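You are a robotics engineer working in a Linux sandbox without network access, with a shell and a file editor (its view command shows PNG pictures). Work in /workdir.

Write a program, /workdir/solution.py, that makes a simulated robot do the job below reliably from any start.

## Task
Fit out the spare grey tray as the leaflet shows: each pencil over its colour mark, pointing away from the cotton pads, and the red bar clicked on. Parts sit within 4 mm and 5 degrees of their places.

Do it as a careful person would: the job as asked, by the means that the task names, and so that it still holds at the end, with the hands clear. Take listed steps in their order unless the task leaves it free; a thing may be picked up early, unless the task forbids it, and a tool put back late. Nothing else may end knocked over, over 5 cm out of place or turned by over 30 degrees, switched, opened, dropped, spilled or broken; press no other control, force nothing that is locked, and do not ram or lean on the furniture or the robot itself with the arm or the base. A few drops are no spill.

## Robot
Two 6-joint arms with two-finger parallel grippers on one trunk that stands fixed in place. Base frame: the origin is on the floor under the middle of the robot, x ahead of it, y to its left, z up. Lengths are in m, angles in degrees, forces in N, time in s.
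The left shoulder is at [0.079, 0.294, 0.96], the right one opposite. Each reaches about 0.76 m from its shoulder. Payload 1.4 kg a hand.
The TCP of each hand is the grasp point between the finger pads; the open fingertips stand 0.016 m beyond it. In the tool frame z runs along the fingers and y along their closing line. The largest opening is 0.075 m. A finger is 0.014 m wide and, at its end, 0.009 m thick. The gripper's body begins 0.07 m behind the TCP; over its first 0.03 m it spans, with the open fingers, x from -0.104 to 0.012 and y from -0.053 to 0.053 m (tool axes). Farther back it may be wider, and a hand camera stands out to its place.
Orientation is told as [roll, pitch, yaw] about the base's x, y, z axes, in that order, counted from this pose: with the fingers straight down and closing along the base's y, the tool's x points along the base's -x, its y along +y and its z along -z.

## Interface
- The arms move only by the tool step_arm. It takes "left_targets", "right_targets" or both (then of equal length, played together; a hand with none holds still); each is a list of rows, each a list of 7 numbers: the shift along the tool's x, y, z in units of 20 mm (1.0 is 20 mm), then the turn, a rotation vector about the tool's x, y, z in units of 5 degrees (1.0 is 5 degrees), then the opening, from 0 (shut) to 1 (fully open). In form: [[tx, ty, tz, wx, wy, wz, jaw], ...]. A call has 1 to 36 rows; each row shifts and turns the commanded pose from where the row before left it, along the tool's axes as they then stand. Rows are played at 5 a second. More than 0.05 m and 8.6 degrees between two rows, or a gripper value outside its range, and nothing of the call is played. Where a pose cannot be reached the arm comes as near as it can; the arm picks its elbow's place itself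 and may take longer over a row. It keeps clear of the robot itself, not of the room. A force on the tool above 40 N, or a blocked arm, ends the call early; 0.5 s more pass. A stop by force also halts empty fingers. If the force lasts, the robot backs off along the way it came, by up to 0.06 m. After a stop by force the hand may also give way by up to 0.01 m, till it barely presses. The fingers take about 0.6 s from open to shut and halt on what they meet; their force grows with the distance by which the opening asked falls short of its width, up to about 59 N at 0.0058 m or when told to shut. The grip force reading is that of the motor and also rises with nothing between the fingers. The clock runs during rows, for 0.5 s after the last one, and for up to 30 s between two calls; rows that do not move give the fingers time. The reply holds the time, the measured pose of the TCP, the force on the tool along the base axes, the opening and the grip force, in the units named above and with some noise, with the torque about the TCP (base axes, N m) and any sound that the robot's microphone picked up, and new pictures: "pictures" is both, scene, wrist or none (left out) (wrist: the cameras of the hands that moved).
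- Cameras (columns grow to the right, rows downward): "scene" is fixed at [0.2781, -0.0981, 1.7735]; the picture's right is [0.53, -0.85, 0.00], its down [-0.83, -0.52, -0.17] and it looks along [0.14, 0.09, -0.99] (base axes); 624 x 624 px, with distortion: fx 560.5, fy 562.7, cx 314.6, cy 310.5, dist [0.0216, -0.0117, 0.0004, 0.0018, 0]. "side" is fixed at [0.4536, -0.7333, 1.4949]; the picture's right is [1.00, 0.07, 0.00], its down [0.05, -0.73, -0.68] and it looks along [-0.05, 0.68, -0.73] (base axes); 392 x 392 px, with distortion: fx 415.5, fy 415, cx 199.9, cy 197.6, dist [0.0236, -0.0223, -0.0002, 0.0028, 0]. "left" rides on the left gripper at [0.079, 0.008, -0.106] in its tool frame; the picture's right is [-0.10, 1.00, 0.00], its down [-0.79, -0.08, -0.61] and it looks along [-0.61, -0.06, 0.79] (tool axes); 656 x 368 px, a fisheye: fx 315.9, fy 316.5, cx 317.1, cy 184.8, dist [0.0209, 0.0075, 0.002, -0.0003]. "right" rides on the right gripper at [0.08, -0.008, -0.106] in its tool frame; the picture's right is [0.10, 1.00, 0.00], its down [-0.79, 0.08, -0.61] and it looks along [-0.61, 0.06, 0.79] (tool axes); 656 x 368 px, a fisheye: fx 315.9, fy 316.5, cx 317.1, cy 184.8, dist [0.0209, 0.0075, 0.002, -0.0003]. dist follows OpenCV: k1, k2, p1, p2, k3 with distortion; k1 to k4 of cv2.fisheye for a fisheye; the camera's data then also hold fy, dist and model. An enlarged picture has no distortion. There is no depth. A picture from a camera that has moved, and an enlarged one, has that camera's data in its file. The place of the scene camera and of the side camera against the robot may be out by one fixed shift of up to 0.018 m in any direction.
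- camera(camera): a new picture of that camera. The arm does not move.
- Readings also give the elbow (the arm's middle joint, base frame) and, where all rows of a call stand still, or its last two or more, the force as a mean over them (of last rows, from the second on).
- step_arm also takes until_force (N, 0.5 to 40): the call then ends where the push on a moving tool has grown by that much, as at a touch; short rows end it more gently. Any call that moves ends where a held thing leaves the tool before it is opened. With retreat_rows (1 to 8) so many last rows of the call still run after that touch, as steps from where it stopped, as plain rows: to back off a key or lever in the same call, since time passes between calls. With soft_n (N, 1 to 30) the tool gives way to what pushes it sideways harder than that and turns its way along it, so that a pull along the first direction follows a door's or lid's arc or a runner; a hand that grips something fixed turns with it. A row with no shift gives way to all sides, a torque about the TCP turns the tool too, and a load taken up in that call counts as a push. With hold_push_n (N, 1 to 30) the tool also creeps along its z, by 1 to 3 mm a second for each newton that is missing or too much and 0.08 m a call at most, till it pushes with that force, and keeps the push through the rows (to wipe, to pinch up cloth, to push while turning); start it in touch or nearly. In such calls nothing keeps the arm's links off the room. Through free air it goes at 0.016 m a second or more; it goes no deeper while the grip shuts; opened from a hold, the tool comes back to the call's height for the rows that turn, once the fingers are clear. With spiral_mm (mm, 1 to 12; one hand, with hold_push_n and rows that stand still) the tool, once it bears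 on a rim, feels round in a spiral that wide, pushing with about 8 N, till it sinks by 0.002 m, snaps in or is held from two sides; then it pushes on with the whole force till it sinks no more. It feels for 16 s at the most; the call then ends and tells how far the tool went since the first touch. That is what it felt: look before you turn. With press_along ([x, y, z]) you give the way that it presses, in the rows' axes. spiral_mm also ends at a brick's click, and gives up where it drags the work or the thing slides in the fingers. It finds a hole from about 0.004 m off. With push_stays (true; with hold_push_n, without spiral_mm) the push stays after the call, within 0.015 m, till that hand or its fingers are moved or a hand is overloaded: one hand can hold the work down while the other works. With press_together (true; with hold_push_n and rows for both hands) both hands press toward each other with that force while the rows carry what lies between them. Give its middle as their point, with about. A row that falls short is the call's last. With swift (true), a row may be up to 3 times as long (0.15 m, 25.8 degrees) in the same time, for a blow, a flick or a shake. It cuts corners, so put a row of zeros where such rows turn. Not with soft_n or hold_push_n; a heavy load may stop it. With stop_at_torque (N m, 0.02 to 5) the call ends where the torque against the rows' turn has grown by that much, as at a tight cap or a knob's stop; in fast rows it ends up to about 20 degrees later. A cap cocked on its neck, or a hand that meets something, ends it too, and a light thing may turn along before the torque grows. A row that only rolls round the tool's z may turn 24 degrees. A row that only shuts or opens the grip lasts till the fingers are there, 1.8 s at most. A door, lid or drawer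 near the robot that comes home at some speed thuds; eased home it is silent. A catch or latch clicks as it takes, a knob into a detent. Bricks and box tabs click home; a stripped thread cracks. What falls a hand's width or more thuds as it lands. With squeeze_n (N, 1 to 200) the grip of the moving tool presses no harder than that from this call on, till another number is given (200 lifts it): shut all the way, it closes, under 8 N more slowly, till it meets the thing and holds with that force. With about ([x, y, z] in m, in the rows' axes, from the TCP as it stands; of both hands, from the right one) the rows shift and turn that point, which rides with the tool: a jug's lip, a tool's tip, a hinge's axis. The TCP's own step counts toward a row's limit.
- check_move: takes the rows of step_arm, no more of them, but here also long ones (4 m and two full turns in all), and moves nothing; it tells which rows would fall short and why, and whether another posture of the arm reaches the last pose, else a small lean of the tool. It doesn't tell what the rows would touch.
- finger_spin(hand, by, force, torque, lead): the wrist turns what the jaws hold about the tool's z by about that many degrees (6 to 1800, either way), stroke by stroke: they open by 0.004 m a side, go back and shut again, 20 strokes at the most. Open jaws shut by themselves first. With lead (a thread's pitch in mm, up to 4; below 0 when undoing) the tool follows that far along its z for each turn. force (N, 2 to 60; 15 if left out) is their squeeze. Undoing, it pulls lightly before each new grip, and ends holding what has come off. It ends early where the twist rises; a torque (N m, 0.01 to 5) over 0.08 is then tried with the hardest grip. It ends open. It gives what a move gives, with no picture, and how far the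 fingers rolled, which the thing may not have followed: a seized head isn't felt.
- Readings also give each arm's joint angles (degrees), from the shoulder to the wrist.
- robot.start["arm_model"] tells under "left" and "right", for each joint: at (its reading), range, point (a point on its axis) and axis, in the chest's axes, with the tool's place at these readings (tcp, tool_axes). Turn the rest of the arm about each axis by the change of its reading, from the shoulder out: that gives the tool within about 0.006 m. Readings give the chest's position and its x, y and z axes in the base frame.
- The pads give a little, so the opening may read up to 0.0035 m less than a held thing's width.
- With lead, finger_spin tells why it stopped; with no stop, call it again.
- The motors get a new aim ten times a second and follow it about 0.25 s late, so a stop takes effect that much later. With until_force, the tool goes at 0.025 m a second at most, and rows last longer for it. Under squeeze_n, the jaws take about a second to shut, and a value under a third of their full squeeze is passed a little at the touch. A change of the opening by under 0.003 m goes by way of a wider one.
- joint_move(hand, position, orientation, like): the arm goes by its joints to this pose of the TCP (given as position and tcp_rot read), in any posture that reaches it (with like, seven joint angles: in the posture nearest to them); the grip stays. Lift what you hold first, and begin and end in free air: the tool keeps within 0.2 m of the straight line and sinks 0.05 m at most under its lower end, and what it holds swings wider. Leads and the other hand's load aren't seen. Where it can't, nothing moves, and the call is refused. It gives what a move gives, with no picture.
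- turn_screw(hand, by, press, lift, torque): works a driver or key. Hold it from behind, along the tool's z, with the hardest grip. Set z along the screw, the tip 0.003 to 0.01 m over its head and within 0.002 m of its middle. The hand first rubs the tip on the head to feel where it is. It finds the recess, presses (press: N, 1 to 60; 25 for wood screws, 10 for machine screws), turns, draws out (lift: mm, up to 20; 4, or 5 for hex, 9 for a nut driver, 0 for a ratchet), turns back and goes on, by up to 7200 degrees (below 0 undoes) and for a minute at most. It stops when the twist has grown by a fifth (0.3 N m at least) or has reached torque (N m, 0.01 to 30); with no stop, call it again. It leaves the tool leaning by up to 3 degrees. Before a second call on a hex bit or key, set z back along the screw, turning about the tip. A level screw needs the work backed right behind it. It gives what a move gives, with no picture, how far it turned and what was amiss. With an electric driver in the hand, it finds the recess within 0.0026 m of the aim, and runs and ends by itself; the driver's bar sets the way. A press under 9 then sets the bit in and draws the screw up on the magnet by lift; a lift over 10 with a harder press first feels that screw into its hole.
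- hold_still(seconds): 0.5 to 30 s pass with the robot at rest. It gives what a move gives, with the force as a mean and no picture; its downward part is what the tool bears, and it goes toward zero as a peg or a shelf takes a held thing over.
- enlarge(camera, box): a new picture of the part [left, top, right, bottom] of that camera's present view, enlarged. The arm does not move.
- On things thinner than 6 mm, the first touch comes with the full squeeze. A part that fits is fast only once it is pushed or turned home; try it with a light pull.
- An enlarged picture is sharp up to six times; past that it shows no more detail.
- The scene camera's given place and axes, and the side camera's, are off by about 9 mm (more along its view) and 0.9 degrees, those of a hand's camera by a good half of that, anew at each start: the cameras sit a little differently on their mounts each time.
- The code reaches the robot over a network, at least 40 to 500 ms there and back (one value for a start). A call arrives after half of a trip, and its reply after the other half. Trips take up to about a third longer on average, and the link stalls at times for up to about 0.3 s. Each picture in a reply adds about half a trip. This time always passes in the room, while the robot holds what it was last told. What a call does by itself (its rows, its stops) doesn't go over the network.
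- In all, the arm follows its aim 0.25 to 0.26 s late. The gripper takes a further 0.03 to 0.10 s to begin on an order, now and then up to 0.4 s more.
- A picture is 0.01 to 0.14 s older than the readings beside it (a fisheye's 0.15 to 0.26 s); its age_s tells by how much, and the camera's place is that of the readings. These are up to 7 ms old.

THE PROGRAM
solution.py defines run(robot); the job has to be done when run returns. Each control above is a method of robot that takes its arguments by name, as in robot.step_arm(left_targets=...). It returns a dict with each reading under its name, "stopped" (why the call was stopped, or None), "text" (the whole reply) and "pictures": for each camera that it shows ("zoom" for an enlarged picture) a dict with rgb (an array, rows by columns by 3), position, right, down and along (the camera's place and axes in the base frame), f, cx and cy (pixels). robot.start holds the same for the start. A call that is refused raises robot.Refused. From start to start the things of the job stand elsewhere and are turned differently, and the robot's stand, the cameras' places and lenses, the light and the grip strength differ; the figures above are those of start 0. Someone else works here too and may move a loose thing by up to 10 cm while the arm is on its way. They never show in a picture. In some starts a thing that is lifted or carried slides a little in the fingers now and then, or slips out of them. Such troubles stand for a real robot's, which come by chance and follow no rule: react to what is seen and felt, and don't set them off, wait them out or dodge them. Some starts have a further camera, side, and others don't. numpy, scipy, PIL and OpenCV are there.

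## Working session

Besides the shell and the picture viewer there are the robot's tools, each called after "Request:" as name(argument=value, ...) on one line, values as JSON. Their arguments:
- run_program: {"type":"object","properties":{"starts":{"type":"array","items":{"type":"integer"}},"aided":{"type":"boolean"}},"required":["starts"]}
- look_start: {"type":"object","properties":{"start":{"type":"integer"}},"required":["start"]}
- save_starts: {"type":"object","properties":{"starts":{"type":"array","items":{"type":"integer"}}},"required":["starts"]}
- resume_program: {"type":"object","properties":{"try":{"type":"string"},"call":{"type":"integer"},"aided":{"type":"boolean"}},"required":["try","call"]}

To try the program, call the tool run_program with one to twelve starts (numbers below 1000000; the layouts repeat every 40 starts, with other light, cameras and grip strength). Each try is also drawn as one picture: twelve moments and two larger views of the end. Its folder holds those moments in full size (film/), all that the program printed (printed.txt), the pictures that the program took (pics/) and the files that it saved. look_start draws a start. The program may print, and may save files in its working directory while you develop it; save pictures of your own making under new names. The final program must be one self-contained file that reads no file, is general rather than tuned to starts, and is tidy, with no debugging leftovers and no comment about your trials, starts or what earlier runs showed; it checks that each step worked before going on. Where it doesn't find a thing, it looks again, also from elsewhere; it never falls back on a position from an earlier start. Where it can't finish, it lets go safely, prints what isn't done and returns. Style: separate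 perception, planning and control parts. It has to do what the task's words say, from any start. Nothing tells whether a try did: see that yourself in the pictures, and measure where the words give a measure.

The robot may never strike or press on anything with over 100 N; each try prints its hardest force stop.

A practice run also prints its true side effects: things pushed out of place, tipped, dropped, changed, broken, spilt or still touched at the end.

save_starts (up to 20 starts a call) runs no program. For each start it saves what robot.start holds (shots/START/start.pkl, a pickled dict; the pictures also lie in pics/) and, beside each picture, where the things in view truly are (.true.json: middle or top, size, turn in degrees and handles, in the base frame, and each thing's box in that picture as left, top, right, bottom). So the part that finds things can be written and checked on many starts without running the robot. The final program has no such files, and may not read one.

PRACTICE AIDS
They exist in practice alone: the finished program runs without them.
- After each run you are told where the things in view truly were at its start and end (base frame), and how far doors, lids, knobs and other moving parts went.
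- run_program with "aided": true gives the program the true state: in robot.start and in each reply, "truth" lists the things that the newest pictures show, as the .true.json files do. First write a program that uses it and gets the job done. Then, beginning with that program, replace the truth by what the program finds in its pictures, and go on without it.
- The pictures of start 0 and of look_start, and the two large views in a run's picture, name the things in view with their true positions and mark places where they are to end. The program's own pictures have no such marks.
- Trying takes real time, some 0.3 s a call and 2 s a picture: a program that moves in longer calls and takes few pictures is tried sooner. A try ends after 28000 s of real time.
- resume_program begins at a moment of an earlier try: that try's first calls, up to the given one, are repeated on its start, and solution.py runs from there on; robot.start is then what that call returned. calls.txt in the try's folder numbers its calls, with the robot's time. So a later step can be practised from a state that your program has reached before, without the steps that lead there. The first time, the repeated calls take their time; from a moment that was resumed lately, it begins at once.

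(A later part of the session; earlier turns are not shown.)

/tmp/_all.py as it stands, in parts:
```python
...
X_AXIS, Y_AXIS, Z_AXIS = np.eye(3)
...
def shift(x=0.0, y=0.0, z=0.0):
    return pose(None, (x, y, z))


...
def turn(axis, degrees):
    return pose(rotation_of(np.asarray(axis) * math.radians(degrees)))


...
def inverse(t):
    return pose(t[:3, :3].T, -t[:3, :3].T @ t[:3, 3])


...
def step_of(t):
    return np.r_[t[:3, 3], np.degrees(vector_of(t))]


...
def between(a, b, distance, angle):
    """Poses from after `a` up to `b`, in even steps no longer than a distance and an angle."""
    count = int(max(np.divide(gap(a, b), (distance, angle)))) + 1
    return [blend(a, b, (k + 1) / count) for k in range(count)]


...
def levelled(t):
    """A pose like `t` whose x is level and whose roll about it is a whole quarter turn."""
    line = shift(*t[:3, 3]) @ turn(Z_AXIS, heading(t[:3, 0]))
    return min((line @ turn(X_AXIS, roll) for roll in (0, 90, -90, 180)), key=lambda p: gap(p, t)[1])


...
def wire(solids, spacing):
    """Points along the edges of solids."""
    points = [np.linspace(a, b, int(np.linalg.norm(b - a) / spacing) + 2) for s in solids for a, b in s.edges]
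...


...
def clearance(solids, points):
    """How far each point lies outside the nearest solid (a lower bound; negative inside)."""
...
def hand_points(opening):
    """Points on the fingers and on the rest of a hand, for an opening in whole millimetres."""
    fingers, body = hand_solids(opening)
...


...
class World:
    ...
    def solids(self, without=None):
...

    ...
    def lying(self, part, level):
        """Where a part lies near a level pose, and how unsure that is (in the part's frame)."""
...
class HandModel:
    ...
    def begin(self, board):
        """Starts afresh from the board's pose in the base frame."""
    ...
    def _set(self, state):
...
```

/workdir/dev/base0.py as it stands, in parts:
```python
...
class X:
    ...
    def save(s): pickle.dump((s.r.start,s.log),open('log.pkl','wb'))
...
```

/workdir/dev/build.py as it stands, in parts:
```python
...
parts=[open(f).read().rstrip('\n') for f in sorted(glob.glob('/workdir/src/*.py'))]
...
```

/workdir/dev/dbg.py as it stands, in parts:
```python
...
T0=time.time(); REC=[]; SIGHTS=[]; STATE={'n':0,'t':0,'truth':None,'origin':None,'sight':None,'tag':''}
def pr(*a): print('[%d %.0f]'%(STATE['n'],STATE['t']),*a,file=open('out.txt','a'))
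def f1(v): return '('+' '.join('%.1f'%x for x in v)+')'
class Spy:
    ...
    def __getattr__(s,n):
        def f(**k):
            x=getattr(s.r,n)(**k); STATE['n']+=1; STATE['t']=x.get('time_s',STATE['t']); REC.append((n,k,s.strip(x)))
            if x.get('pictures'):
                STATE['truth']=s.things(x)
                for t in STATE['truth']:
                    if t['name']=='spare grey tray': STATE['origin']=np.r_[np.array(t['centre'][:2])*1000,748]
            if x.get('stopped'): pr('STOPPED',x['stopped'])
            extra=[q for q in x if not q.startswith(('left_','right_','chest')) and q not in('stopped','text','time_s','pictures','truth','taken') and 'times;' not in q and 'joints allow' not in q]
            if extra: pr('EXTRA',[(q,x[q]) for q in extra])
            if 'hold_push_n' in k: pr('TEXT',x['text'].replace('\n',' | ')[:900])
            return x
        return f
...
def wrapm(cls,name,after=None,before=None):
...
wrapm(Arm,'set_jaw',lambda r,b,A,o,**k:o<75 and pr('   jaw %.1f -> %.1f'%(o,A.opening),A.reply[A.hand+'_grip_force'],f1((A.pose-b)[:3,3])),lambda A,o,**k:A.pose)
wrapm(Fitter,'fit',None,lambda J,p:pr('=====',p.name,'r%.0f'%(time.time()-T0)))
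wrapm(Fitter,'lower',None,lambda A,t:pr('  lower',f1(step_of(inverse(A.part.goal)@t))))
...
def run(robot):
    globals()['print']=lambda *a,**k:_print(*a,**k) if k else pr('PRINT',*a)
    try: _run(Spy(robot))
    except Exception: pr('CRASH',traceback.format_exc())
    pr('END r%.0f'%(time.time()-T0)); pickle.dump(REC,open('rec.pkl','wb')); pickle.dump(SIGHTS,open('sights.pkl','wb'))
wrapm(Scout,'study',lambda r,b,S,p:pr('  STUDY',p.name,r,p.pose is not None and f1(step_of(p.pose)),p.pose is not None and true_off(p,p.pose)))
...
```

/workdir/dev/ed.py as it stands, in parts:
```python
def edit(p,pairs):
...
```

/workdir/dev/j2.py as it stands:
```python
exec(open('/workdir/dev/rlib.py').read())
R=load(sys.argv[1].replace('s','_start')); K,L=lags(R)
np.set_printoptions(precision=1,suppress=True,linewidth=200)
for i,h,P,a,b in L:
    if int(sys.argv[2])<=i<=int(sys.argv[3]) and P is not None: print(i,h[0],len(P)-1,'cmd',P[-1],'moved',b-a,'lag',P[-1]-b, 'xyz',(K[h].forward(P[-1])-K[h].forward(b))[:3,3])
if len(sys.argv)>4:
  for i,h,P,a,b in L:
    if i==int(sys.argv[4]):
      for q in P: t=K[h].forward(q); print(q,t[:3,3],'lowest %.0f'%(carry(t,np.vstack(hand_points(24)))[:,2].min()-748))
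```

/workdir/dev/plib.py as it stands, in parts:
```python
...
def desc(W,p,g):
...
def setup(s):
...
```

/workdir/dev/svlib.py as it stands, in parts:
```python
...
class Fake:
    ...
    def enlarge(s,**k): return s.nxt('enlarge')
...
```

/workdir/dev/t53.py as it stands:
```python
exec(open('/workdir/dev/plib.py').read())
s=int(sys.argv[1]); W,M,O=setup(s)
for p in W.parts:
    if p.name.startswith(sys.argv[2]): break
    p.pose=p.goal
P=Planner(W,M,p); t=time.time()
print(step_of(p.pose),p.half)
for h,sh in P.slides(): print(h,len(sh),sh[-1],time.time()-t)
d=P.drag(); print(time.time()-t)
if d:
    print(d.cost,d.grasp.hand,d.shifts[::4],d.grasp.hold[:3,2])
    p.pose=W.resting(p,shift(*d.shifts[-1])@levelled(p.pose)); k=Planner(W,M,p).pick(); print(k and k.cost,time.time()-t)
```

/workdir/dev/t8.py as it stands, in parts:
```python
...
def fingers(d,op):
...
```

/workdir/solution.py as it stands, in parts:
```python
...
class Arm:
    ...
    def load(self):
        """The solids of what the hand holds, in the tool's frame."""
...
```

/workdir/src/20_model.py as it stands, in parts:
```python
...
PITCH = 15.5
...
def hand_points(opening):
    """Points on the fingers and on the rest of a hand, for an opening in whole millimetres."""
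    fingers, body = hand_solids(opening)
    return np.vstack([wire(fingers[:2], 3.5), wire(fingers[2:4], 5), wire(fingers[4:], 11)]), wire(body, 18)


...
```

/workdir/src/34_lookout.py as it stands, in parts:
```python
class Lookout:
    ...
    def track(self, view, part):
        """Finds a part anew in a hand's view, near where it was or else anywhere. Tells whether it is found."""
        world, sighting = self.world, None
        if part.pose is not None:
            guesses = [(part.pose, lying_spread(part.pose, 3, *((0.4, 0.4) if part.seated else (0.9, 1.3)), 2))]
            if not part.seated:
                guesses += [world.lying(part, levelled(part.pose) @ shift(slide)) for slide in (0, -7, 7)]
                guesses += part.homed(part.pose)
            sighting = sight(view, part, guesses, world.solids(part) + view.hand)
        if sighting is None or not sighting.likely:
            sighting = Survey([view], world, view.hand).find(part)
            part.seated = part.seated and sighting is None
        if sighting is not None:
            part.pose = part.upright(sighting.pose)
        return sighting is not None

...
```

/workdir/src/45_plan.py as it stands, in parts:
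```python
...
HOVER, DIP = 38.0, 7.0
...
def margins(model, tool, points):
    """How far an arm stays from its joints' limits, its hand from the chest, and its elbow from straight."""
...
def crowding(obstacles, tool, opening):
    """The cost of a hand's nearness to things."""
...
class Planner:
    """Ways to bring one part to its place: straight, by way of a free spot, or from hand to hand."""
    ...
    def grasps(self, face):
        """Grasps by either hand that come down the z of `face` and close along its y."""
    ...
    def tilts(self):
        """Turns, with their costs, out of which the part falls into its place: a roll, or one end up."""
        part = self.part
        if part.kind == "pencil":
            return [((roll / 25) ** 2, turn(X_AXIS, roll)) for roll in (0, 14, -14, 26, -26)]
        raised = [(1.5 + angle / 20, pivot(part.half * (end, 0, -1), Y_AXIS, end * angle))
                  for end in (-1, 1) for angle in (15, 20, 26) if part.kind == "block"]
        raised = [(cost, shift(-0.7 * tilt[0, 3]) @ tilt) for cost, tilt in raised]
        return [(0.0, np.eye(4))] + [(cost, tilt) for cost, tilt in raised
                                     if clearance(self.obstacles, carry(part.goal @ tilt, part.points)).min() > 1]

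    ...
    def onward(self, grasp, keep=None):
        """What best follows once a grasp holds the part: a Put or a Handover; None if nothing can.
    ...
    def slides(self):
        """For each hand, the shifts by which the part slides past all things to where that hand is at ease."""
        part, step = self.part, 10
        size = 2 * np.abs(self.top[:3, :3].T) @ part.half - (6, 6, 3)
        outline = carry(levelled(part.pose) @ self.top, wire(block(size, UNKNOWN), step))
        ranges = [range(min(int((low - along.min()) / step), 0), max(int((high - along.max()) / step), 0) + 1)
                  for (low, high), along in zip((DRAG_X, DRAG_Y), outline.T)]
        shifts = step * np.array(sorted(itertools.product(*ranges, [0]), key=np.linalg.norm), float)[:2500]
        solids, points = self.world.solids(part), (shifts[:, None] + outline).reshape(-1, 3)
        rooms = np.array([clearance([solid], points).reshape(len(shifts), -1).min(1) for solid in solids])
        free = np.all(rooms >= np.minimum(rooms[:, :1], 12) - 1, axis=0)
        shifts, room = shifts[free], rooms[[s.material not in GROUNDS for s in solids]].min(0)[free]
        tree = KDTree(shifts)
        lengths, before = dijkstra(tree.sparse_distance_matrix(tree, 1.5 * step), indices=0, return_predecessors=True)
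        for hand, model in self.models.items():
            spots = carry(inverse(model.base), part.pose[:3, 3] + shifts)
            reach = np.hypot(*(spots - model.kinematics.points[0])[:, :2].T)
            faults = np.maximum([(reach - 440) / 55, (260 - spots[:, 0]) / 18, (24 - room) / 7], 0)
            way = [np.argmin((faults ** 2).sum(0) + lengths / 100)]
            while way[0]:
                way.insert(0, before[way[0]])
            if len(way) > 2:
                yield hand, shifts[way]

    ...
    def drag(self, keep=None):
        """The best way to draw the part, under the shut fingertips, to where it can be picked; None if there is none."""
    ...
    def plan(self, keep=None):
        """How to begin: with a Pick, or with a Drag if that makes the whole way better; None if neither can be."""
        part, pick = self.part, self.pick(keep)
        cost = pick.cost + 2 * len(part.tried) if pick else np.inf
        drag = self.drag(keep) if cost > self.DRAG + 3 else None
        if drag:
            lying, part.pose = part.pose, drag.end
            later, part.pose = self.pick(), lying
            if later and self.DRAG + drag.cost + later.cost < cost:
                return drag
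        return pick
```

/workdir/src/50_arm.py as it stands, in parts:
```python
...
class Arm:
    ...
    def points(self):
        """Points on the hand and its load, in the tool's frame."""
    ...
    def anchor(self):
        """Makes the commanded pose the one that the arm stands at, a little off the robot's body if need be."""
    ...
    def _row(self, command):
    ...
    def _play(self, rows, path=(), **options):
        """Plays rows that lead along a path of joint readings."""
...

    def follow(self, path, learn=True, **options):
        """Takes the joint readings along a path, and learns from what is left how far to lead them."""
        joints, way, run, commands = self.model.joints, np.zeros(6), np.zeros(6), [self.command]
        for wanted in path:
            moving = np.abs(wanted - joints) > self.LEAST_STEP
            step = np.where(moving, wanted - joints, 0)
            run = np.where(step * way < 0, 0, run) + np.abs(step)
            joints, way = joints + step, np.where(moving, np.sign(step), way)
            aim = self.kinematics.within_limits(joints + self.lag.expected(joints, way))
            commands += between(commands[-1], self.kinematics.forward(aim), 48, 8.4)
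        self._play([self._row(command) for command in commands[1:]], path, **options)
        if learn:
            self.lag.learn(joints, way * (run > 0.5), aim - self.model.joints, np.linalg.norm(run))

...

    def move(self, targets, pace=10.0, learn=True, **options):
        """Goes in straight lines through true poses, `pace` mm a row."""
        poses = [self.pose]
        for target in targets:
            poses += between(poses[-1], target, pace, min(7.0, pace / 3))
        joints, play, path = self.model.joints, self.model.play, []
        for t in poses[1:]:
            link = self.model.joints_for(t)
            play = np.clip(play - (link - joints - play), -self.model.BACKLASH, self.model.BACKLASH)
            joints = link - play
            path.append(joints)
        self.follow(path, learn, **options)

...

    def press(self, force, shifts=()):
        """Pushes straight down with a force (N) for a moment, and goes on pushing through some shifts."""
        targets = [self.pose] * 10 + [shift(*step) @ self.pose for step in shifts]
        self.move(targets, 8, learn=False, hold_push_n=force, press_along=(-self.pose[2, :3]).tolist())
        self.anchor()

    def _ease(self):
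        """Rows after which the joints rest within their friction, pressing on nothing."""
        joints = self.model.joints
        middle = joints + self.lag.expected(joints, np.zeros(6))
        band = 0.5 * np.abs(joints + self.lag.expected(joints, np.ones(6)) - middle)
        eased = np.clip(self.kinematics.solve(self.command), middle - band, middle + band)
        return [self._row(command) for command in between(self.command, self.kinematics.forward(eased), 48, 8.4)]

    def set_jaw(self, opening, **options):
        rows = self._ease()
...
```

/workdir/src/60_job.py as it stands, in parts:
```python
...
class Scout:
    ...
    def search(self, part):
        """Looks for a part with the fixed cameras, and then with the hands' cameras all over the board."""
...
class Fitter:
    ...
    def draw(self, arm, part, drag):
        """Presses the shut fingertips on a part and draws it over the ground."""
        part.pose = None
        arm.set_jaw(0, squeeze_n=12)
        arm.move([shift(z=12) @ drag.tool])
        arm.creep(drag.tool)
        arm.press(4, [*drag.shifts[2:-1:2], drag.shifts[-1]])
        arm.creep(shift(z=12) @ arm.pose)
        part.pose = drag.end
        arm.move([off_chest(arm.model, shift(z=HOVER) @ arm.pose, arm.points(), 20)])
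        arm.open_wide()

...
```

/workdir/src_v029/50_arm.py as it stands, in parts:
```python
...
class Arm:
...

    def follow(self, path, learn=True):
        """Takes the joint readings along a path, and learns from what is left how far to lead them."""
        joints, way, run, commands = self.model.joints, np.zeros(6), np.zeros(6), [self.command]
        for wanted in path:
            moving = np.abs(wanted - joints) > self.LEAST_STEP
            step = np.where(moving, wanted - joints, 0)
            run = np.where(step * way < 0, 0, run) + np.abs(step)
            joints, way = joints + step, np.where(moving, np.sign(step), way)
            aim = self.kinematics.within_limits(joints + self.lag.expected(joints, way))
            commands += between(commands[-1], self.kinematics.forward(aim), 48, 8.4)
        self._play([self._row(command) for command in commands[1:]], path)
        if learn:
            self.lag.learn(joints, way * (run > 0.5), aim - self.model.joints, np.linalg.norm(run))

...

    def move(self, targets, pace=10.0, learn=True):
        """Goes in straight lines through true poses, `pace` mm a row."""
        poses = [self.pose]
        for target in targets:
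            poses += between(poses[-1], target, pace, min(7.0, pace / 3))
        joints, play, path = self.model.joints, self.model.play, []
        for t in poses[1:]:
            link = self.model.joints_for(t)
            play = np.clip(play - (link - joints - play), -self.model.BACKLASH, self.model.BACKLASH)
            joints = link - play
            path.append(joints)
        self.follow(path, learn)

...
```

```bash
cd /workdir; cat dev/replay.py; cat dev/t44.py; ls runs/034_start14 | grep -v '^o' ; sed -n '/= orange pencil r/,/= red pencil r/p' runs/034_start14/out.txt | cut -c1-150 | grep -v creep
```

```text
exec(open('/workdir/dev/rlib.py').read())
import types
TN={'red':'carmine','orange':'tangerine','yellow':'lemon','green':'leaf','turquoise':'turquoise','blue':'cobalt','purple':'plum','pink':'blush','divider':'divider','rest':'rest','pads':'cotton','green eraser':'green block','pink eraser':'pink block','bar':'clip bar'}
def f1(v): return '('+' '.join('%.1f'%x for x in v)+')'
def cases(run,tags,only=None):
    run=run.replace('s','_start'); R=load(run); S=pickle.load(open(f'/workdir/runs/{run}/sights.pkl','rb'))
    o=[np.array(t['centre'])*1000-[175,120,13] for t in R[0][2].get('truth',[]) if t['name']=='tray divider']
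    tray={}; last=None
    for i,(n,k,x) in enumerate(R):
        for q in x.get('truth') or []:
            if q['name']=='spare grey tray': last=np.r_[np.array(q['centre'][:2])*1000,748]
        tray[i]=last
    for s in S:
        o=[tray[s['n']]]
        if s['tag'] not in tags or (only and s['n'] not in only): continue
        W=World()
        for p,(a,b,c) in zip(W.parts,s['parts']): p.pose,p.seated,p.fitted=a,b,c
        x=R[s['n']][2]; v=View(pic(x['pictures'][s['hand']])); v.pose=s['pose']; v.hand=placed(hand_mask(s['opening']),s['tool'])
        L=Lookout.__new__(Lookout); L.world=W; part=W.parts[s['part']]
        T=[dict(t,at=np.array(t['centre'])*1000-o[0]) for t in x.get('truth',[]) if TN[part.material] in t['name']]
        arm=types.SimpleNamespace(part=part,pose=s['tool'],opening=s['opening'],grasp=Grasp(s['hand'],s.get('hold'),0,0,None))
        yield s,v,L,part,arm,T
def terr(T,P):
    if not T or P is None: return None,None
    t=min(T,key=lambda t:np.linalg.norm(t['at']-P[:3,3])); return t['at']-P[:3,3],t
exec(open('/workdir/dev/plib.py').read())
def f1(v): return '('+' '.join('%.0f'%x for x in v)+')'
for a in sys.argv[1:]:
    s,i=map(int,a.split(':'))
    W,M,O=setup(s); p=W.parts[i]
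    for q in W.parts[:i]: q.pose=q.goal
    print(s,p.name,O,f1(step_of(p.pose)))
    P=Planner(W,M,p); R=sorted(P.reachable_picks((0,)+P.SKEWS),key=lambda r:r[0]); best={}; n={}
    for c,g,roll,sk in R:
        key=(abs(roll),abs(sk),abs(g.face[0,0])<.5,g.hand)
        if n.get(key,0)>5: continue
        k=P.roomy_pick(c,g,roll,sk)
        if k and k.cost<np.inf:
            n[key]=n.get(key,0)+1; o=P.onward(k.grasp); t=k.cost+(o.cost if o else 99)
            if t<best.get(key,(999,))[0]: best[key]=(t,'%s roll %d skew %d %s c %.1f pick %.1f open %.0f tipz %.1f'%(desc(W,p,g),roll,sk,'LONG'*int(key[2]),c,k.cost,k.opening,carry(inverse(g.face)@k.grasp.hold,(0,0,16))[2]),o and (type(o).__name__,round(o.cost,1),getattr(o,'final','')))
    print(len(R),'reachable')
    for v in sorted(best.values(),key=lambda v:v[0])[:6]: print('  %.1f'%v[0],*v[1:])
calls.txt
film
film.png
pics
printed.txt
rec.pkl
sights.pkl
solution.py
[335 841] ===== orange pencil r1292
[335 841]   plan 6.0 l tip(-26.5 0.0 -3.8) z(0.0 0.0 -10.0) w7.1 open 23 swing (0.0 0.0 0.0)
[337 851]  look l 0.86 414  (1.8 0.1 -0.4) open 74.9
[337 851]   track orange pencil sh 0.97 n 78 g 0.75 d (-0.5 -0.6 -0.1 -0.0 0.0 -0.4)   TRUE-est (-1.5 -1.1 -0.2) tilt 0 h8
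[337 851]   plan 6.0 l tip(-26.5 0.0 -3.8) z(0.0 0.0 -10.0) w7.1 open 23 swing (0.0 0.0 0.0)
[338 859]    jaw 23.1 -> 23.0 0.0 (-0.0 0.0 -0.0)
[341 864]    jaw 0.0 -> 6.1 25.5 (0.2 -0.0 -0.2)
[345 878]  look l 0.90 646  (-0.3 -0.4 -0.3) open 6.1
[345 878]   in_hand orange pencil sh 1.00 n 39 g 0.62 d (-0.1 0.3 0.1 -0.0 0.4 0.2)   TRUE-est (-1.1 0.2 0.0) tilt 18 h11
[345 878]   lower (0.0 0.0 15.0 -26.0 0.0 0.0)
[348 882]  look l 0.87 673  (-0.3 -0.4 0.3) open 6.1
[348 882]   in_hand orange pencil sh 1.00 n 42 g 0.71 d (-0.2 -0.3 0.2 0.0 0.1 -0.2)   TRUE-est (-1.3 -0.3 -1.1) tilt 18 h10
[349 885]    jaw 11.1 -> 11.2 0.0 (-0.6 -0.1 0.1)
[352 889]    jaw 30.0 -> 29.8 0.1 (-0.0 -0.2 0.3)
[353 890]  look l 0.84 612  (0.3 -0.4 -0.5) open 29.8
[353 890]   in_place orange pencil sh 1.00 n 48 g 0.76 d (0.4 -0.1 0.0 -0.0 -0.2 0.0)   TRUE-est (-0.2 0.4 0.3) tilt 24 h10
[353 890]   SEEN orange pencil True (0.4 -0.1 0.0 0.0 -0.2 0.0) TRUE (-0.2 0.0 0.3) tilt 24 h10
[353 890] ===== red pencil r1357
```

```bash
cd /workdir; cat > dev/t55.py <<'EOF'
exec(open('/workdir/dev/plib.py').read())
W,M,O=setup(14)
for p in W.parts[:10]: p.pose=p.goal
p=W.parts[10]; print(p.name)
for dx in (0,-7,-14,-20):
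  for h in M:
    M[h].begin(shift(*(O+(dx,0,0)))); st=np.zeros((6,6)); st[2]=(0.8,0.7,-0.4,3,-0.9,-0.4); M[h]._set(st)
  P=Planner(W,M,p); k=P.plan(); o=k and P.onward(k.grasp)
  print(dx,k and (round(k.cost,1),desc(W,p,k.grasp),step_of(inverse(p.goal)@o.place),o.final))
  g=[g for g in P.grasps(np.eye(4)) if g.hand=='left' and abs(g.hold[0,2])<.01 and abs(abs(g.hold[0,3])-26.5)<1]
  for roll in (14,-14,26,-26,36,-36):
    for q in g[:4]:
      t=p.goal@turn(X_AXIS,roll)@q.hold; pts=np.vstack(hand_points(15))
      m=np.minimum(margins(M['left'],t,pts),margins(M['left'],shift(z=HOVER)@t,pts))
      if m[0]>0 and m[1]>0 and dx in(0,-14): print('  ',roll,desc(W,p,q),q.hold[0,0],m,[round(crowding(P.obstacles,shift(z=l)@t,11),1) for l in (0,2.5,5,8,11,15)])
EOF
python dev/t55.py
```

```text
red pencil
0 (np.float64(4.7), 'l off+26 lean+0', array([  0.,   0.,  15., -26.,   0.,   0.]), True)
   -14 l off+26 lean+0 -1.0 [21.99 10.22 69.97] [inf, inf, inf, inf, np.float64(2.5), np.float64(0.1)]
   -14 l off-26 lean+0 -1.0 [ 0.25 10.22 39.59] [inf, inf, inf, inf, np.float64(2.5), np.float64(0.1)]
   -26 l off+26 lean+0 -1.0 [11.9  29.37 58.93] [inf, inf, inf, inf, np.float64(1.7), np.float64(0.2)]
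-7 (np.float64(5.9), 'l off+26 lean+0', array([  0.,   0.,  15., -26.,   0.,   0.]), True)
-14 (np.float64(7.9), 'l off+26 lean+0', array([  0.,   0.,  15., -26.,   0.,   0.]), True)
   -26 l off+26 lean+0 -1.0 [16.9  16.17 62.85] [inf, inf, inf, inf, np.float64(1.7), np.float64(0.2)]
-20 (np.float64(35.1), 'l off+26 lean+0', array([  0.,   0.,  15., -26.,   0.,   0.]), True)
```

```bash
cd /workdir; f=runs/034_start14/out.txt; sed -n '/^\[73 /,/^\[79 /p;/^\[114 /,/^\[131 /p;/^\[153 /,/^\[158 /p' $f | grep -v " look\|in_hand" | cut -c1-120; python dev/j2.py 034s14 right 114 120 2>&1 | cut -c1-170 | head -20; echo;  sed -n '/= pink eraser r/,/= review/p' runs/034_start8/out.txt | grep -v " look" | cut -c1-165 | tail -32
```

```text
[73 237]    jaw 24.9 -> 25.3 0.1 (0.1 0.3 0.1)
[75 240]    creep (1.0 5.2 6.3 0.8 -0.4 0.3) F (0.6 3.8 2.6)
[76 242]    creep (1.3 3.6 4.7 0.8 -0.4 0.2) F (-2.4 -2.5 4.4)
[77 243]    creep (1.2 3.7 4.4 0.8 -0.4 0.1) F (-0.3 1.0 4.3)
[78 244]    creep (0.9 3.6 4.3 0.9 -0.3 0.1) F (1.5 4.4 5.1)
[78 244] PRINT first pencil rest: the fingers have met something
[78 244]   free_hands
[79 245]    jaw 30.5 -> 30.4 0.1 (-0.5 -0.7 1.9)
[115 355]    creep (0.9 0.3 -0.5 -0.0 -0.4 0.2) F (0.2 0.9 0.1)
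[116 357]    creep (-0.9 -0.6 -0.2 -0.1 0.1 -0.0) F (-0.6 0.0 -0.2)
[117 360]    creep (-0.4 0.2 1.1 -0.3 0.2 0.0) F (0.7 0.1 0.4)
[118 362]    creep (-0.2 0.5 9.8 -0.2 0.1 0.1) F (0.7 -0.3 8.0)
[122 368]    creep (-0.3 -0.6 -1.3 -0.1 0.1 0.0) F (-0.8 -0.5 0.5)
[123 371]    creep (-0.5 0.6 -0.1 0.0 -0.1 0.1) F (0.0 -1.0 1.9)
[124 373]    creep (-0.4 0.0 9.5 -0.2 0.2 0.0) F (-1.6 -1.3 6.8)
[128 379]    creep (-0.0 -0.1 0.6 -0.0 0.1 0.1) F (-0.6 0.3 0.6)
[129 382]    creep (-0.5 0.5 1.6 0.0 0.3 -0.0) F (0.8 0.0 0.0)
[130 384]    creep (-0.3 0.5 9.6 -0.2 0.4 -0.0) F (-0.4 -1.3 7.8)
[131 386] PRINT first pencil rest: it does not go down its slots
[154 452]    creep (0.5 -0.2 -0.1 -0.0 -0.1 0.1) F (0.5 0.5 0.3)
[155 453]    creep (-0.4 -0.4 -0.4 -0.0 -0.0 -0.2) F (-0.6 -1.3 1.0)
[156 456]    creep (-0.4 1.0 -0.0 0.2 0.2 -0.2) F (1.7 -0.7 -0.3)
[157 458]    creep (-0.1 0.1 1.4 0.1 -0.1 -0.0) F (-1.2 -1.0 1.6)
[158 459]    jaw 13.0 -> 13.4 0.0 (-1.1 -1.1 0.2)
Traceback (most recent call last):
  File "/workdir/dev/j2.py", line 5, in <module>
    if int(sys.argv[2])<=i<=int(sys.argv[3]) and P is not None: print(i,h[0],len(P)-1,'cmd',P[-1],'moved',b-a,'lag',P[-1]-b, 'xyz',(K[h].forward(P[-1])-K[h].forward(b))[:
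       ~~~^^^^^^^^^^^^^
ValueError: invalid literal for int() with base 10: 'right'

[323 842]    creep (-0.6 -0.1 -0.3 0.1 0.0 -0.0) F (0.3 0.2 0.1)
[324 844]    jaw 0.0 -> 55.0 24.0 (0.1 0.1 -0.1)
[325 846]    creep (1.3 -0.5 -0.2 -0.0 -0.2 -0.0) F (0.4 0.1 -1.3)
[328 854]   in_hand pink eraser sh 0.84 n 53 g 0.82 d (0.0 -0.7 0.1 -0.8 -0.0 0.0)   TRUE-est (0.0 0.8 0.6) tilt 1 h15
[328 854]   lower (175.0 -200.5 -3.9 0.0 0.0 60.0)
[330 857]    creep (-0.5 -0.7 0.4 -0.1 0.1 0.0) F (1.1 -0.2 2.9)
[331 859]    jaw 63.6 -> 64.0 0.1 (-0.1 0.0 -0.1)
[332 860]    creep (1.9 1.2 1.2 0.1 -0.2 0.0) F (0.4 0.9 -0.6)
[334 863]   plan 7.3 l tip(0.0 0.0 0.9) z(0.0 0.0 -10.0) w23.6 open 40 swing (0.0 0.0 0.0)
[339 890]   track pink eraser sh 0.98 n 48 g 0.95 d (-0.8 -0.1 -0.4 0.0 -0.1 0.2)   TRUE-est (-0.1 0.5 -0.0) tilt 0 h15
[339 890]   plan 7.7 l tip(0.0 0.0 0.9) z(0.0 0.0 -10.0) w23.6 open 40 swing (0.0 0.0 0.0)
[340 902]    jaw 39.6 -> 40.2 0.1 (0.1 -0.1 0.1)
[342 905]    creep (-0.7 0.6 -1.0 0.2 0.3 -0.0) F (-0.3 0.9 0.1)
[343 907]    jaw 0.0 -> 23.0 24.9 (0.5 -0.4 0.7)
[344 909]    creep (0.3 -0.2 -0.8 0.0 0.1 -0.0) F (1.9 -2.2 -1.0)
[347 918]   in_hand pink eraser sh 1.00 n 29 g 0.66 d (-0.1 0.1 -0.1 0.1 0.1 -0.2)   TRUE-est (-0.4 0.4 1.9) tilt 26 h38
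[347 918]   nest (1.8 0.0 13.9 0.0 26.0 0.0)
[349 921]   in_hand pink eraser sh 1.00 n 29 g 0.61 d (-0.1 0.0 -0.1 -0.1 0.4 -0.0)   TRUE-est (-0.0 0.4 1.4) tilt 26 h38
[350 924]    creep (0.5 0.8 0.1 0.1 0.1 0.1) F (-0.8 0.1 2.1)
[351 925]    jaw 30.6 -> 30.9 0.1 (0.0 -0.0 0.0)
[352 927]    creep (2.3 -1.3 0.6 -0.2 -0.2 0.1) F (1.7 -1.2 -1.3)
[355 931]   in_place pink eraser sh 1.00 n 15 g 0.77 d (-3.5 0.5 0.0 -0.2 -1.7 0.2)   TRUE-est (0.5 0.0 -0.3) tilt 0 h15
[357 939]   in_place pink eraser sh 0.91 n 30 g 0.69 d (-0.2 0.9 0.0 -0.2 1.2 0.9)   TRUE-est (0.7 -0.9 -0.3) tilt 0 h15
[357 939]   SEEN pink eraser False (-3.7 1.4 0.0 -0.4 -0.5 1.1) TRUE (-3.0 0.5 -0.3) tilt 0 h15
[357 939] PRINT pink eraser: it does not sit in its place
[357 939]   free_hands
[357 939] ===== pink eraser r1465
[359 944]   in_place pink eraser sh 0.97 n 30 g 0.69 d (-3.8 1.3 0.0 -0.3 -0.2 0.9)   TRUE-est (0.8 -0.8 -0.3) tilt 0 h15
[361 953]   in_place pink eraser sh 0.97 n 38 g 0.81 d (-0.5 -0.6 -0.0 0.9 0.3 -0.3)   TRUE-est (1.3 -0.2 -0.3) tilt 0 h15
[361 953]   SEEN pink eraser False (-4.3 0.7 0.0 0.6 0.1 0.6) TRUE (-3.0 0.5 -0.3) tilt 0 h15
[361 953]   plan None
[361 953] ===== review
```

```bash
cd /workdir; python dev/ov.py 2 0.7 034s14:72 034s14:114 034s14:121 034s14:153
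```

```text
(no output)
```

View /workdir/v/a.png

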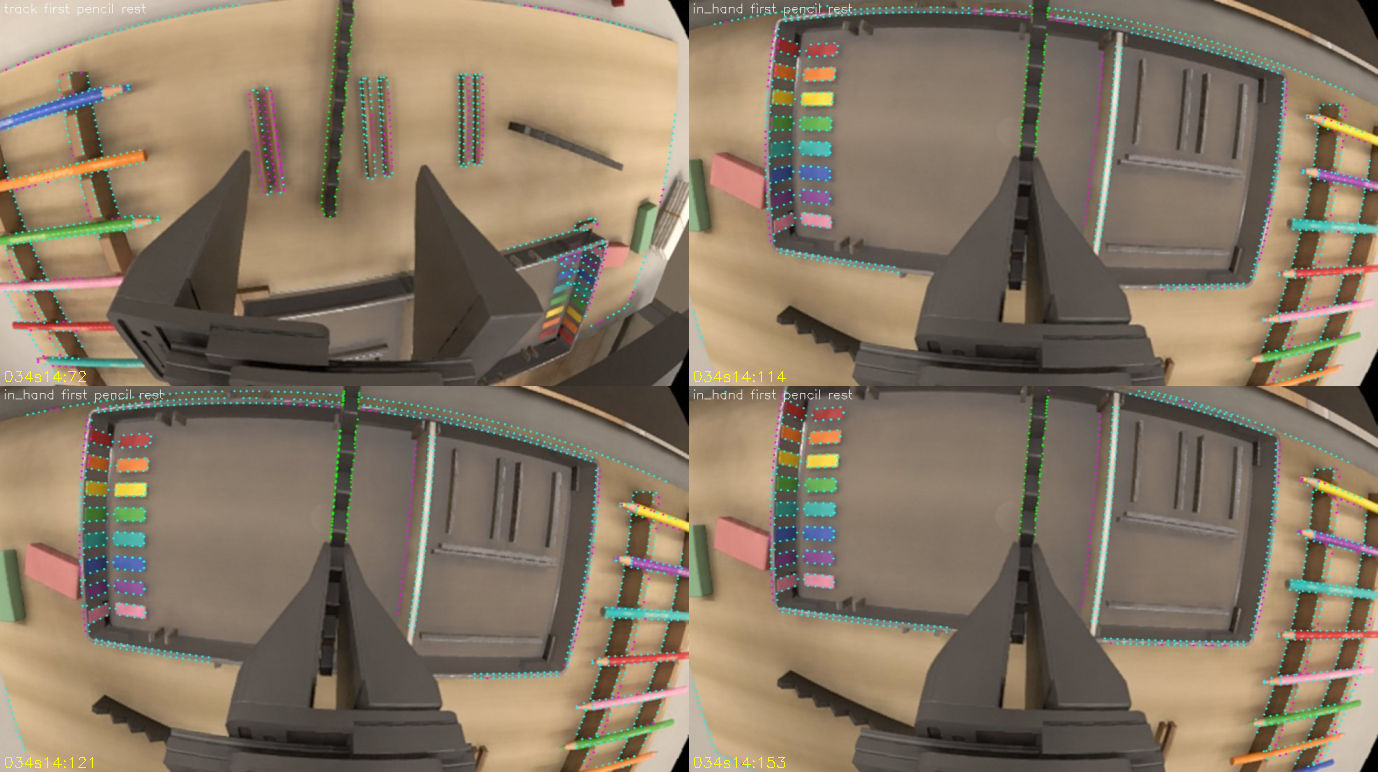

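```bash
cd /workdir; python - <<'EOF'
import pickle,numpy as np
R=pickle.load(open('/workdir/runs/034_start14/rec.pkl','rb'))
rows=R[118][1]['right_targets']; print(len(rows)); 
open('solution.py','w').write('''
import numpy as np
ROWS=%r
def run(robot):
    for i in range(0,len(ROWS),2):
        x=robot.step_arm(right_targets=ROWS[i:i+2],pictures="wrist")
        t=x["truth"]; t=t.get("things",[]) if isinstance(t,dict) else t
        print(i,x["right_position"],x["right_tcp_rot"],x["right_wrist_force"],[(q["centre"],q["tilt"],q["yaw"],q["foot_top_z"]) for q in t if "rest" in q["name"] and q["centre"][0]<0.3 or "tray"in q["name"] and "grey" in q["name"]])
    robot.enlarge(camera="scene",box=[230,280,400,450])
    robot.enlarge(camera="right",box=[220,0,440,140])
'''%rows)
EOF
sed -n 115,120p runs/034_start14/calls.txt | cut -c1-100
```

```text
4
115 355.4 s step_arm
116 356.9 s step_arm
117 360.3 s step_arm
118 361.8 s step_arm
119 363.6 s step_arm
120 364.9 s step_arm
```

Request:
resume_program(try="034_start14", call=117, aided=true)

```text
start 14: the program ran to its end; ended at 362 s after 4 calls; force stops 0; side effects: pt tray is still touched; pt rest0 is still touched; picture: runs/035_start14/film.png
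truly, at the start (base frame, m): tray divider middle [0.431, 0.075, 0.761], turned -90.0 degrees; pencil rest middle [0.45, 0.033, 0.757], turned 80.0 degrees; pencil rest middle [0.406, -0.152, 0.757], turned -17.0 degrees; carmine studio pencil middle [0.322, 0.23, 0.767], turned -90.0 degrees; tangerine studio pencil middle [0.436, 0.23, 0.767], turned 90.0 degrees; lemon studio pencil middle [0.208, 0.23, 0.767], turned -90.0 degrees; leaf studio pencil middle [0.398, 0.23, 0.767], turned -90.0 degrees; turquoise studio pencil middle [0.284, 0.23, 0.767], turned 90.0 degrees; cobalt studio pencil middle [0.474, 0.23, 0.767], turned -90.0 degrees; plum studio pencil middle [0.246, 0.23, 0.767], turned -90.0 degrees; blush studio pencil middle [0.36, 0.23, 0.767], turned -90.0 degrees; banded cotton pad bundle middle [0.299, -0.389, 0.757], turned -37.0 degrees; pink block eraser middle [0.288, -0.242, 0.755], turned -14.0 degrees; green block eraser middle [0.305, -0.306, 0.755], turned -84.0 degrees; clip bar middle [0.541, -0.153, 0.747], turned -1.0 degrees; pencil project board middle [0.341, -0.01, 0.754], turned -90.0 degrees
truly, at the end (base frame, m): tray divider middle [0.257, -0.006, 0.765], turned -90.0 degrees; pencil rest middle [0.256, -0.049, 0.771], turned -90.0 degrees; pencil rest middle [0.406, -0.153, 0.757], turned -17.0 degrees; carmine studio pencil middle [0.322, 0.229, 0.767], turned -90.0 degrees; tangerine studio pencil middle [0.436, 0.229, 0.767], turned 90.0 degrees; lemon studio pencil middle [0.208, 0.23, 0.767], turned -90.0 degrees; leaf studio pencil middle [0.398, 0.229, 0.767], turned -90.0 degrees; turquoise studio pencil middle [0.284, 0.229, 0.767], turned 90.0 degrees; cobalt studio pencil middle [0.474, 0.229, 0.767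], turned -90.0 degrees; plum studio pencil middle [0.246, 0.23, 0.767], turned -90.0 degrees; blush studio pencil middle [0.36, 0.229, 0.767], turned -90.0 degrees; banded cotton pad bundle middle [0.299, -0.389, 0.757], turned -36.0 degrees; pink block eraser middle [0.288, -0.243, 0.755], turned -14.0 degrees; green block eraser middle [0.305, -0.307, 0.755], turned -84.0 degrees; clip bar middle [0.541, -0.153, 0.747], turned -1.0 degrees; spare grey tray middle [0.257, -0.045, 0.763], turned -90.0 degrees
0 [0.264, -0.0317, 0.7809] [2.8, 17.3, -1.4] [0.0, -0.9, 4.4] [([0.256, -0.05, 0.771], 2, -90.0, [0.762, 0.781]), ([0.257, -0.045, 0.763], 0, -90.0, [0.748, 0.778])]
2 [0.2643, -0.0319, 0.7801] [2.8, 17.3, -1.5] [0.1, -0.8, 6.8] [([0.256, -0.05, 0.771], 2, -90.0, [0.762, 0.78]), ([0.257, -0.045, 0.763], 0, -90.0, [0.748, 0.778])]
```

```bash
cd /workdir; ls runs/035_start14/pics | tail -8; python - <<'EOF'
from PIL import Image
import glob
f=sorted(glob.glob('/workdir/runs/035_start14/pics/*.png'))[-3:]
ims=[Image.open(x).convert('RGB') for x in f]; print([i.size for i in ims])
W=sum(i.size[0] for i in ims); H=max(i.size[1] for i in ims); o=Image.new('RGB',(W,H)); x=0
for i in ims: o.paste(i,(x,0)); x+=i.size[0]
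o.save('/workdir/v/a.png')
EOF
```

```text
148_right.json
148_right.png
149_right.json
149_right.png
150_zoom.json
150_zoom.png
151_zoom.json
151_zoom.png
[(656, 368), (624, 624), (656, 656)]
```

View /workdir/v/a.png

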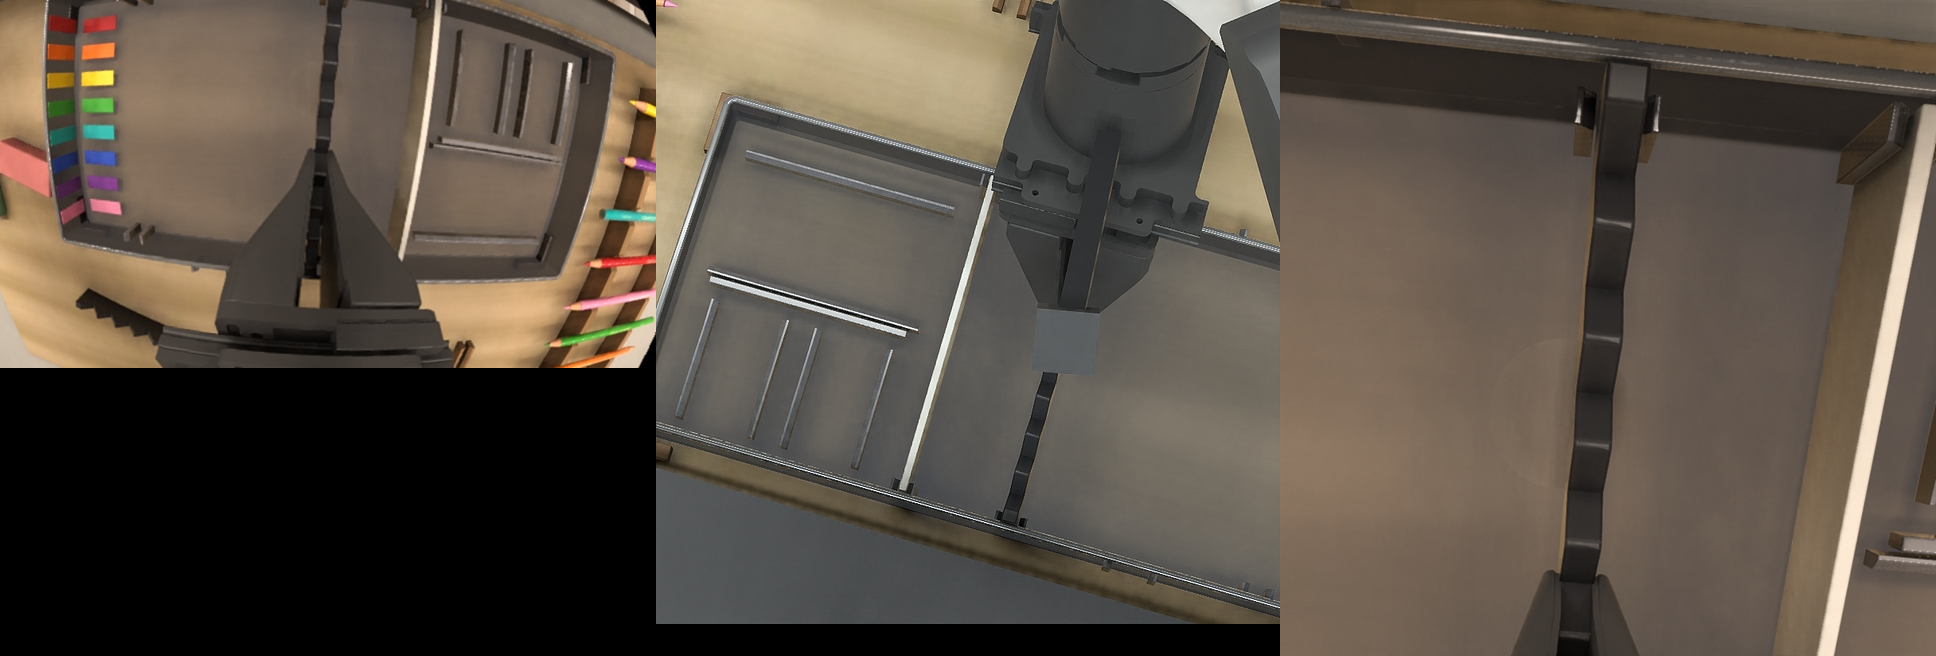

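```bash
cd /workdir; cat > dev/n1.py <<'EOF'
import glob,re,sys
for f in sorted(glob.glob('runs/0[23]*/out.txt')+glob.glob('runs/0[4-9]*/out.txt')):
    L=open(f).read().split('\n'); last=None
    for l in L:
        m=re.search(r'nest \((.*)\)',l)
        if m: last=list(map(float,m.group(1).split()))
        m=re.search(r'SEEN (cotton pads|\w+ eraser) (\w+) \((.*?)\) TRUE \((.*?)\)',l)
        if m and last:
            p=last[4] if abs(last[5])<90 else last[3]
            if abs(last[3])+abs(last[4])>8 and abs(last[2])>4: print(f[5:17],m.group(1)[:6],'release',last,'seen',m.group(3).split()[:2],'true',m.group(4))
            last=None
EOF
python dev/n1.py
```

```text
029_start2/o green  release [2.9, -2.8, 9.4, 23.5, 0.0, 178.5] seen ['1.3', '-1.8'] true 1.0 -1.5 -0.3
029_start2/o pink e release [2.9, 0.0, 9.4, 23.5, 0.0, 178.5] seen ['1.6', '0.4'] true 2.0 0.5 -0.3
029_start7/o green  release [2.9, 0.0, 11.9, 0.0, 15.0, 0.0] seen ['0.6', '-0.1'] true 1.0 0.5 -0.3
029_start7/o pink e release [2.9, 0.0, 14.9, 23.5, 0.0, 178.5] seen ['1.2', '-0.1'] true 1.0 -0.5 -0.3
032_start14/ green  release [2.9, 0.0, 23.9, 0.0, 15.0, 0.0] seen ['1.5', '0.6'] true 2.0 0.5 -0.3
032_start21/ pink e release [2.9, 0.0, 6.9, 23.5, 0.0, 178.5] seen ['-0.5', '0.2'] true 0.0 0.5 -0.3
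032_start27/ cotton release [-4.9, 0.0, 11.9, -0.0, -15.0, -0.0] seen ['-4.3', '-1.0'] true 0.5 -4.0 -0.3
032_start28/ cotton release [-4.9, 0.0, 11.9, -0.0, -15.0, -0.0] seen ['-4.4', '0.8'] true -1.5 -5.0 -0.3
034_start8/o green  release [1.3, 0.0, 9.1, 0.0, 20.0, 0.0] seen ['-1.8', '-0.2'] true -2.0 1.5 -0.3
034_start8/o pink e release [1.8, 0.0, 13.9, 0.0, 26.0, 0.0] seen ['-3.7', '1.4'] true -3.0 0.5 -0.3
```

```bash
cd /workdir; cat > /tmp/e5.py <<'EOF'
exec(open('dev/ed.py').read())
edit('src/20_model.py',[('''    return np.vstack([wire(fingers[:2], 3.5), wire(fingers[2:4], 5), wire(fingers[4:], 11)]), wire(body, 18)''',
'''    steps = [points[points[:, 2] == points[:, 2].max()] for points in (wire([s], 2.5) for s in fingers[2:])]
    return np.vstack([wire(fingers[:2], 3.0), *steps]), wire(body, 14)''')])
edit('src/50_arm.py',[
('def follow(self, path, learn=True, **options):','def follow(self, path, learn=True):'),
('for command in commands[1:]], path, **options)','for command in commands[1:]], path)'),
('def move(self, targets, pace=10.0, learn=True, **options):','def move(self, targets, pace=10.0, learn=True):'),
('self.follow(path, learn, **options)','self.follow(path, learn)'),
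(('    def press(self, force, shifts=()):','    def _ease('),'''    def press(self, force, shifts=()):
        """Pushes straight down with a force (N) for a moment, and goes on pushing through some level shifts.

        The wrist gives way to the friction, so the command is led on until the hand has followed.
        """
        start, push = self.pose, {"hold_push_n": force, "press_along": (-self.command[2, :3]).tolist()}
        self._play([self._row(self.command)] * 10, **push)
        for step in np.repeat(shifts, 3, axis=0):
            miss = (step + (start - self.pose)[:3, 3]) * (1, 1, 0)
            if np.linalg.norm(miss) > 8:
                aim = shift(*miss @ self.model.base[:3, :3]) @ self.command
                self._play([self._row(command) for command in between(self.command, aim, 8, 8)], **push)
        self.anchor()

''')])
edit('src/60_job.py',[('arm.press(4, [','arm.press(2, [')])
edit('src/45_plan.py',[
('''        raised = [(cost, shift(-0.7 * tilt[0, 3]) @ tilt) for cost, tilt in raised]
''','''        skid = 0.85 if part.material == "pads" else 0.25
        raised = [(cost, shift(-skid * tilt[0, 3]) @ tilt) for cost, tilt in raised]
'''),
(('        solids, points = self.world.solids(part), (shifts','        for hand, model in self.models.items():\n            spots'),'''        points = (shifts[:, None] + outline).reshape(-1, 3)
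        rooms = np.array([clearance([solid], points).reshape(len(shifts), -1).min(1)
                          for solid in self.world.solids(part) if solid.corners[:, 2].max() > outline[:, 2].min()])
        rooms = rooms[rooms[:, 0] > 0]
        free = np.all(rooms >= np.minimum(rooms[:, :1], 10) - 1, axis=0)
        shifts, tight = shifts[free], (np.maximum(26 - rooms.min(0)[free], 0) / 8) ** 2
        steps = KDTree(shifts).sparse_distance_matrix(KDTree(shifts), 1.5 * step).multiply(1 + tight / 2)
        lengths, before = dijkstra(steps.tocsr(), indices=0, return_predecessors=True)
'''),
(('            faults = np.maximum([','            while way[0]:'),'''            faults = np.maximum([(reach - 440) / 55, (260 - spots[:, 0]) / 18], 0)
            way = [np.argmin((faults ** 2).sum(0) + tight + lengths / 100)]
'''),
('''        part, pick = self.part, self.pick(keep)
''','''        if keep and not keep.width:
            return self.drag(keep) or self.pick()
        part, pick = self.part, self.pick(keep)
'''),
('drag = self.drag(keep) if cost','drag = self.drag() if cost')])
edit('src/34_lookout.py',[('''                guesses += [world.lying(part, levelled(part.pose) @ shift(slide)) for slide in (0, -7, 7)]
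''','''                notches = PITCH * np.array([-1, 1, -2, 2]) if part.material == "rest" else []
                guesses += [world.lying(part, levelled(part.pose) @ shift(slide)) for slide in (0, -7, 7, *notches)]
''')])
s=open('dev/dbg.py').read()
s=s.replace("wrapm(Fitter,'fit',None,lambda J,p:pr('=====',p.name,'r%.0f'%(time.time()-T0)))","""wrapm(Fitter,'fit',None,lambda J,p:pr('=====',p.name,'r%.0f'%(time.time()-T0),*[f1(inverse(m.base)[:3,3]) for m in J.crew.models.values()]))
PLANS={}
def dump_plan(P,*a):
    PLANS[STATE['n']]=dict(part=P.world.parts.index(P.part),parts=[(p.pose,p.seated,p.fitted,[tuple(g) for g in p.tried]) for p in P.world.parts],models={h:{k:copy.deepcopy(v) for k,v in m.__dict__.items() if k!='kinematics'} for h,m in P.models.items()},arg=[tuple(x) for x in a[:1] if x])
wrapm(Planner,'__init__',lambda r,b,P,*a:dump_plan(P))""")
s=s.replace("pickle.dump(SIGHTS,open('sights.pkl','wb'))","pickle.dump(SIGHTS,open('sights.pkl','wb')); pickle.dump(PLANS,open('plans.pkl','wb'))")
s=s.replace("if 'hold_push_n' in k: pr('TEXT',x['text'].replace('\\n',' | ')[:900])","if 'hold_push_n' in k: pr('    push',*[(f1(np.array(x[h+'_position'])*1000),f1(x[h+'_tcp_rot']),f1(x[h+'_wrist_force'])) for h in('left','right') if h+'_targets' in k][0])")
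s=s.replace("'truth','taken')","'truth','taken','stops so far')")
open('dev/dbg.py','w').write(s)
EOF
python /tmp/e5.py; python dev/build.py dbg; for a in "25 se" "8 co" "12 pink_e"; do set -- $a; python dev/t53.py $1 "${2/_/ }" | tr '\n' ' ' | tr -s ' '; echo; done; python - <<'EOF'
exec(open('/workdir/dev/lib.py').read())
print([len(p) for p in hand_points(20)])
EOF
```

```text
2714 lines
[276. 252. -0.64 74.15 58.78 53.73] [66.3 3. 8.8] left 35 [-170. 200. 0.] 3.02945876121521 right 32 [ -50. -310. 0.] 3.030083417892456 6.8418848514556885 3.501280342665862 left [[ 0. 0. 0.] [ 0. 40. 0.] [ 0. 80. 0.] [ 0. 120. 0.] [ 0. 160. 0.] [ -30. 200. 0.] [ -70. 200. 0.] [-110. 200. 0.] [-150. 200. 0.]] [-0. -0.85 0.53] 16.358775299244837 30.456115245819092 
[ -61. -313. 10.98 6.18 6.56 -90.83] [47.6 22. 12.5] left 34 [180. 230. 0.] 3.2487058639526367 right 9 [60. 50. 0.] 3.2491989135742188 7.226043939590454 5.260473832526577 right [[ 0. 0. 0.] [20. 40. 0.] [60. 50. 0.]] [ 0.36 -0.62 -0.69] 0.23137711936997796 8.627013206481934 
[267. -69. 3.4 -18.4 11.72 -64.26] [27.8 11.8 7.4] left 35 [-150. 240. 0.] 1.9097959995269775 right 15 [-140. -10. 0.] 1.9104158878326416 4.871631622314453 3.1011111111111114 right [[ 0. 0. 0.] [ -40. -10. 0.] [ -80. -10. 0.] [-120. -10. 0.]] [ 0. 0.72 -0.69] 0.6144444444444451 6.000198602676392 
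[512, 244]
```

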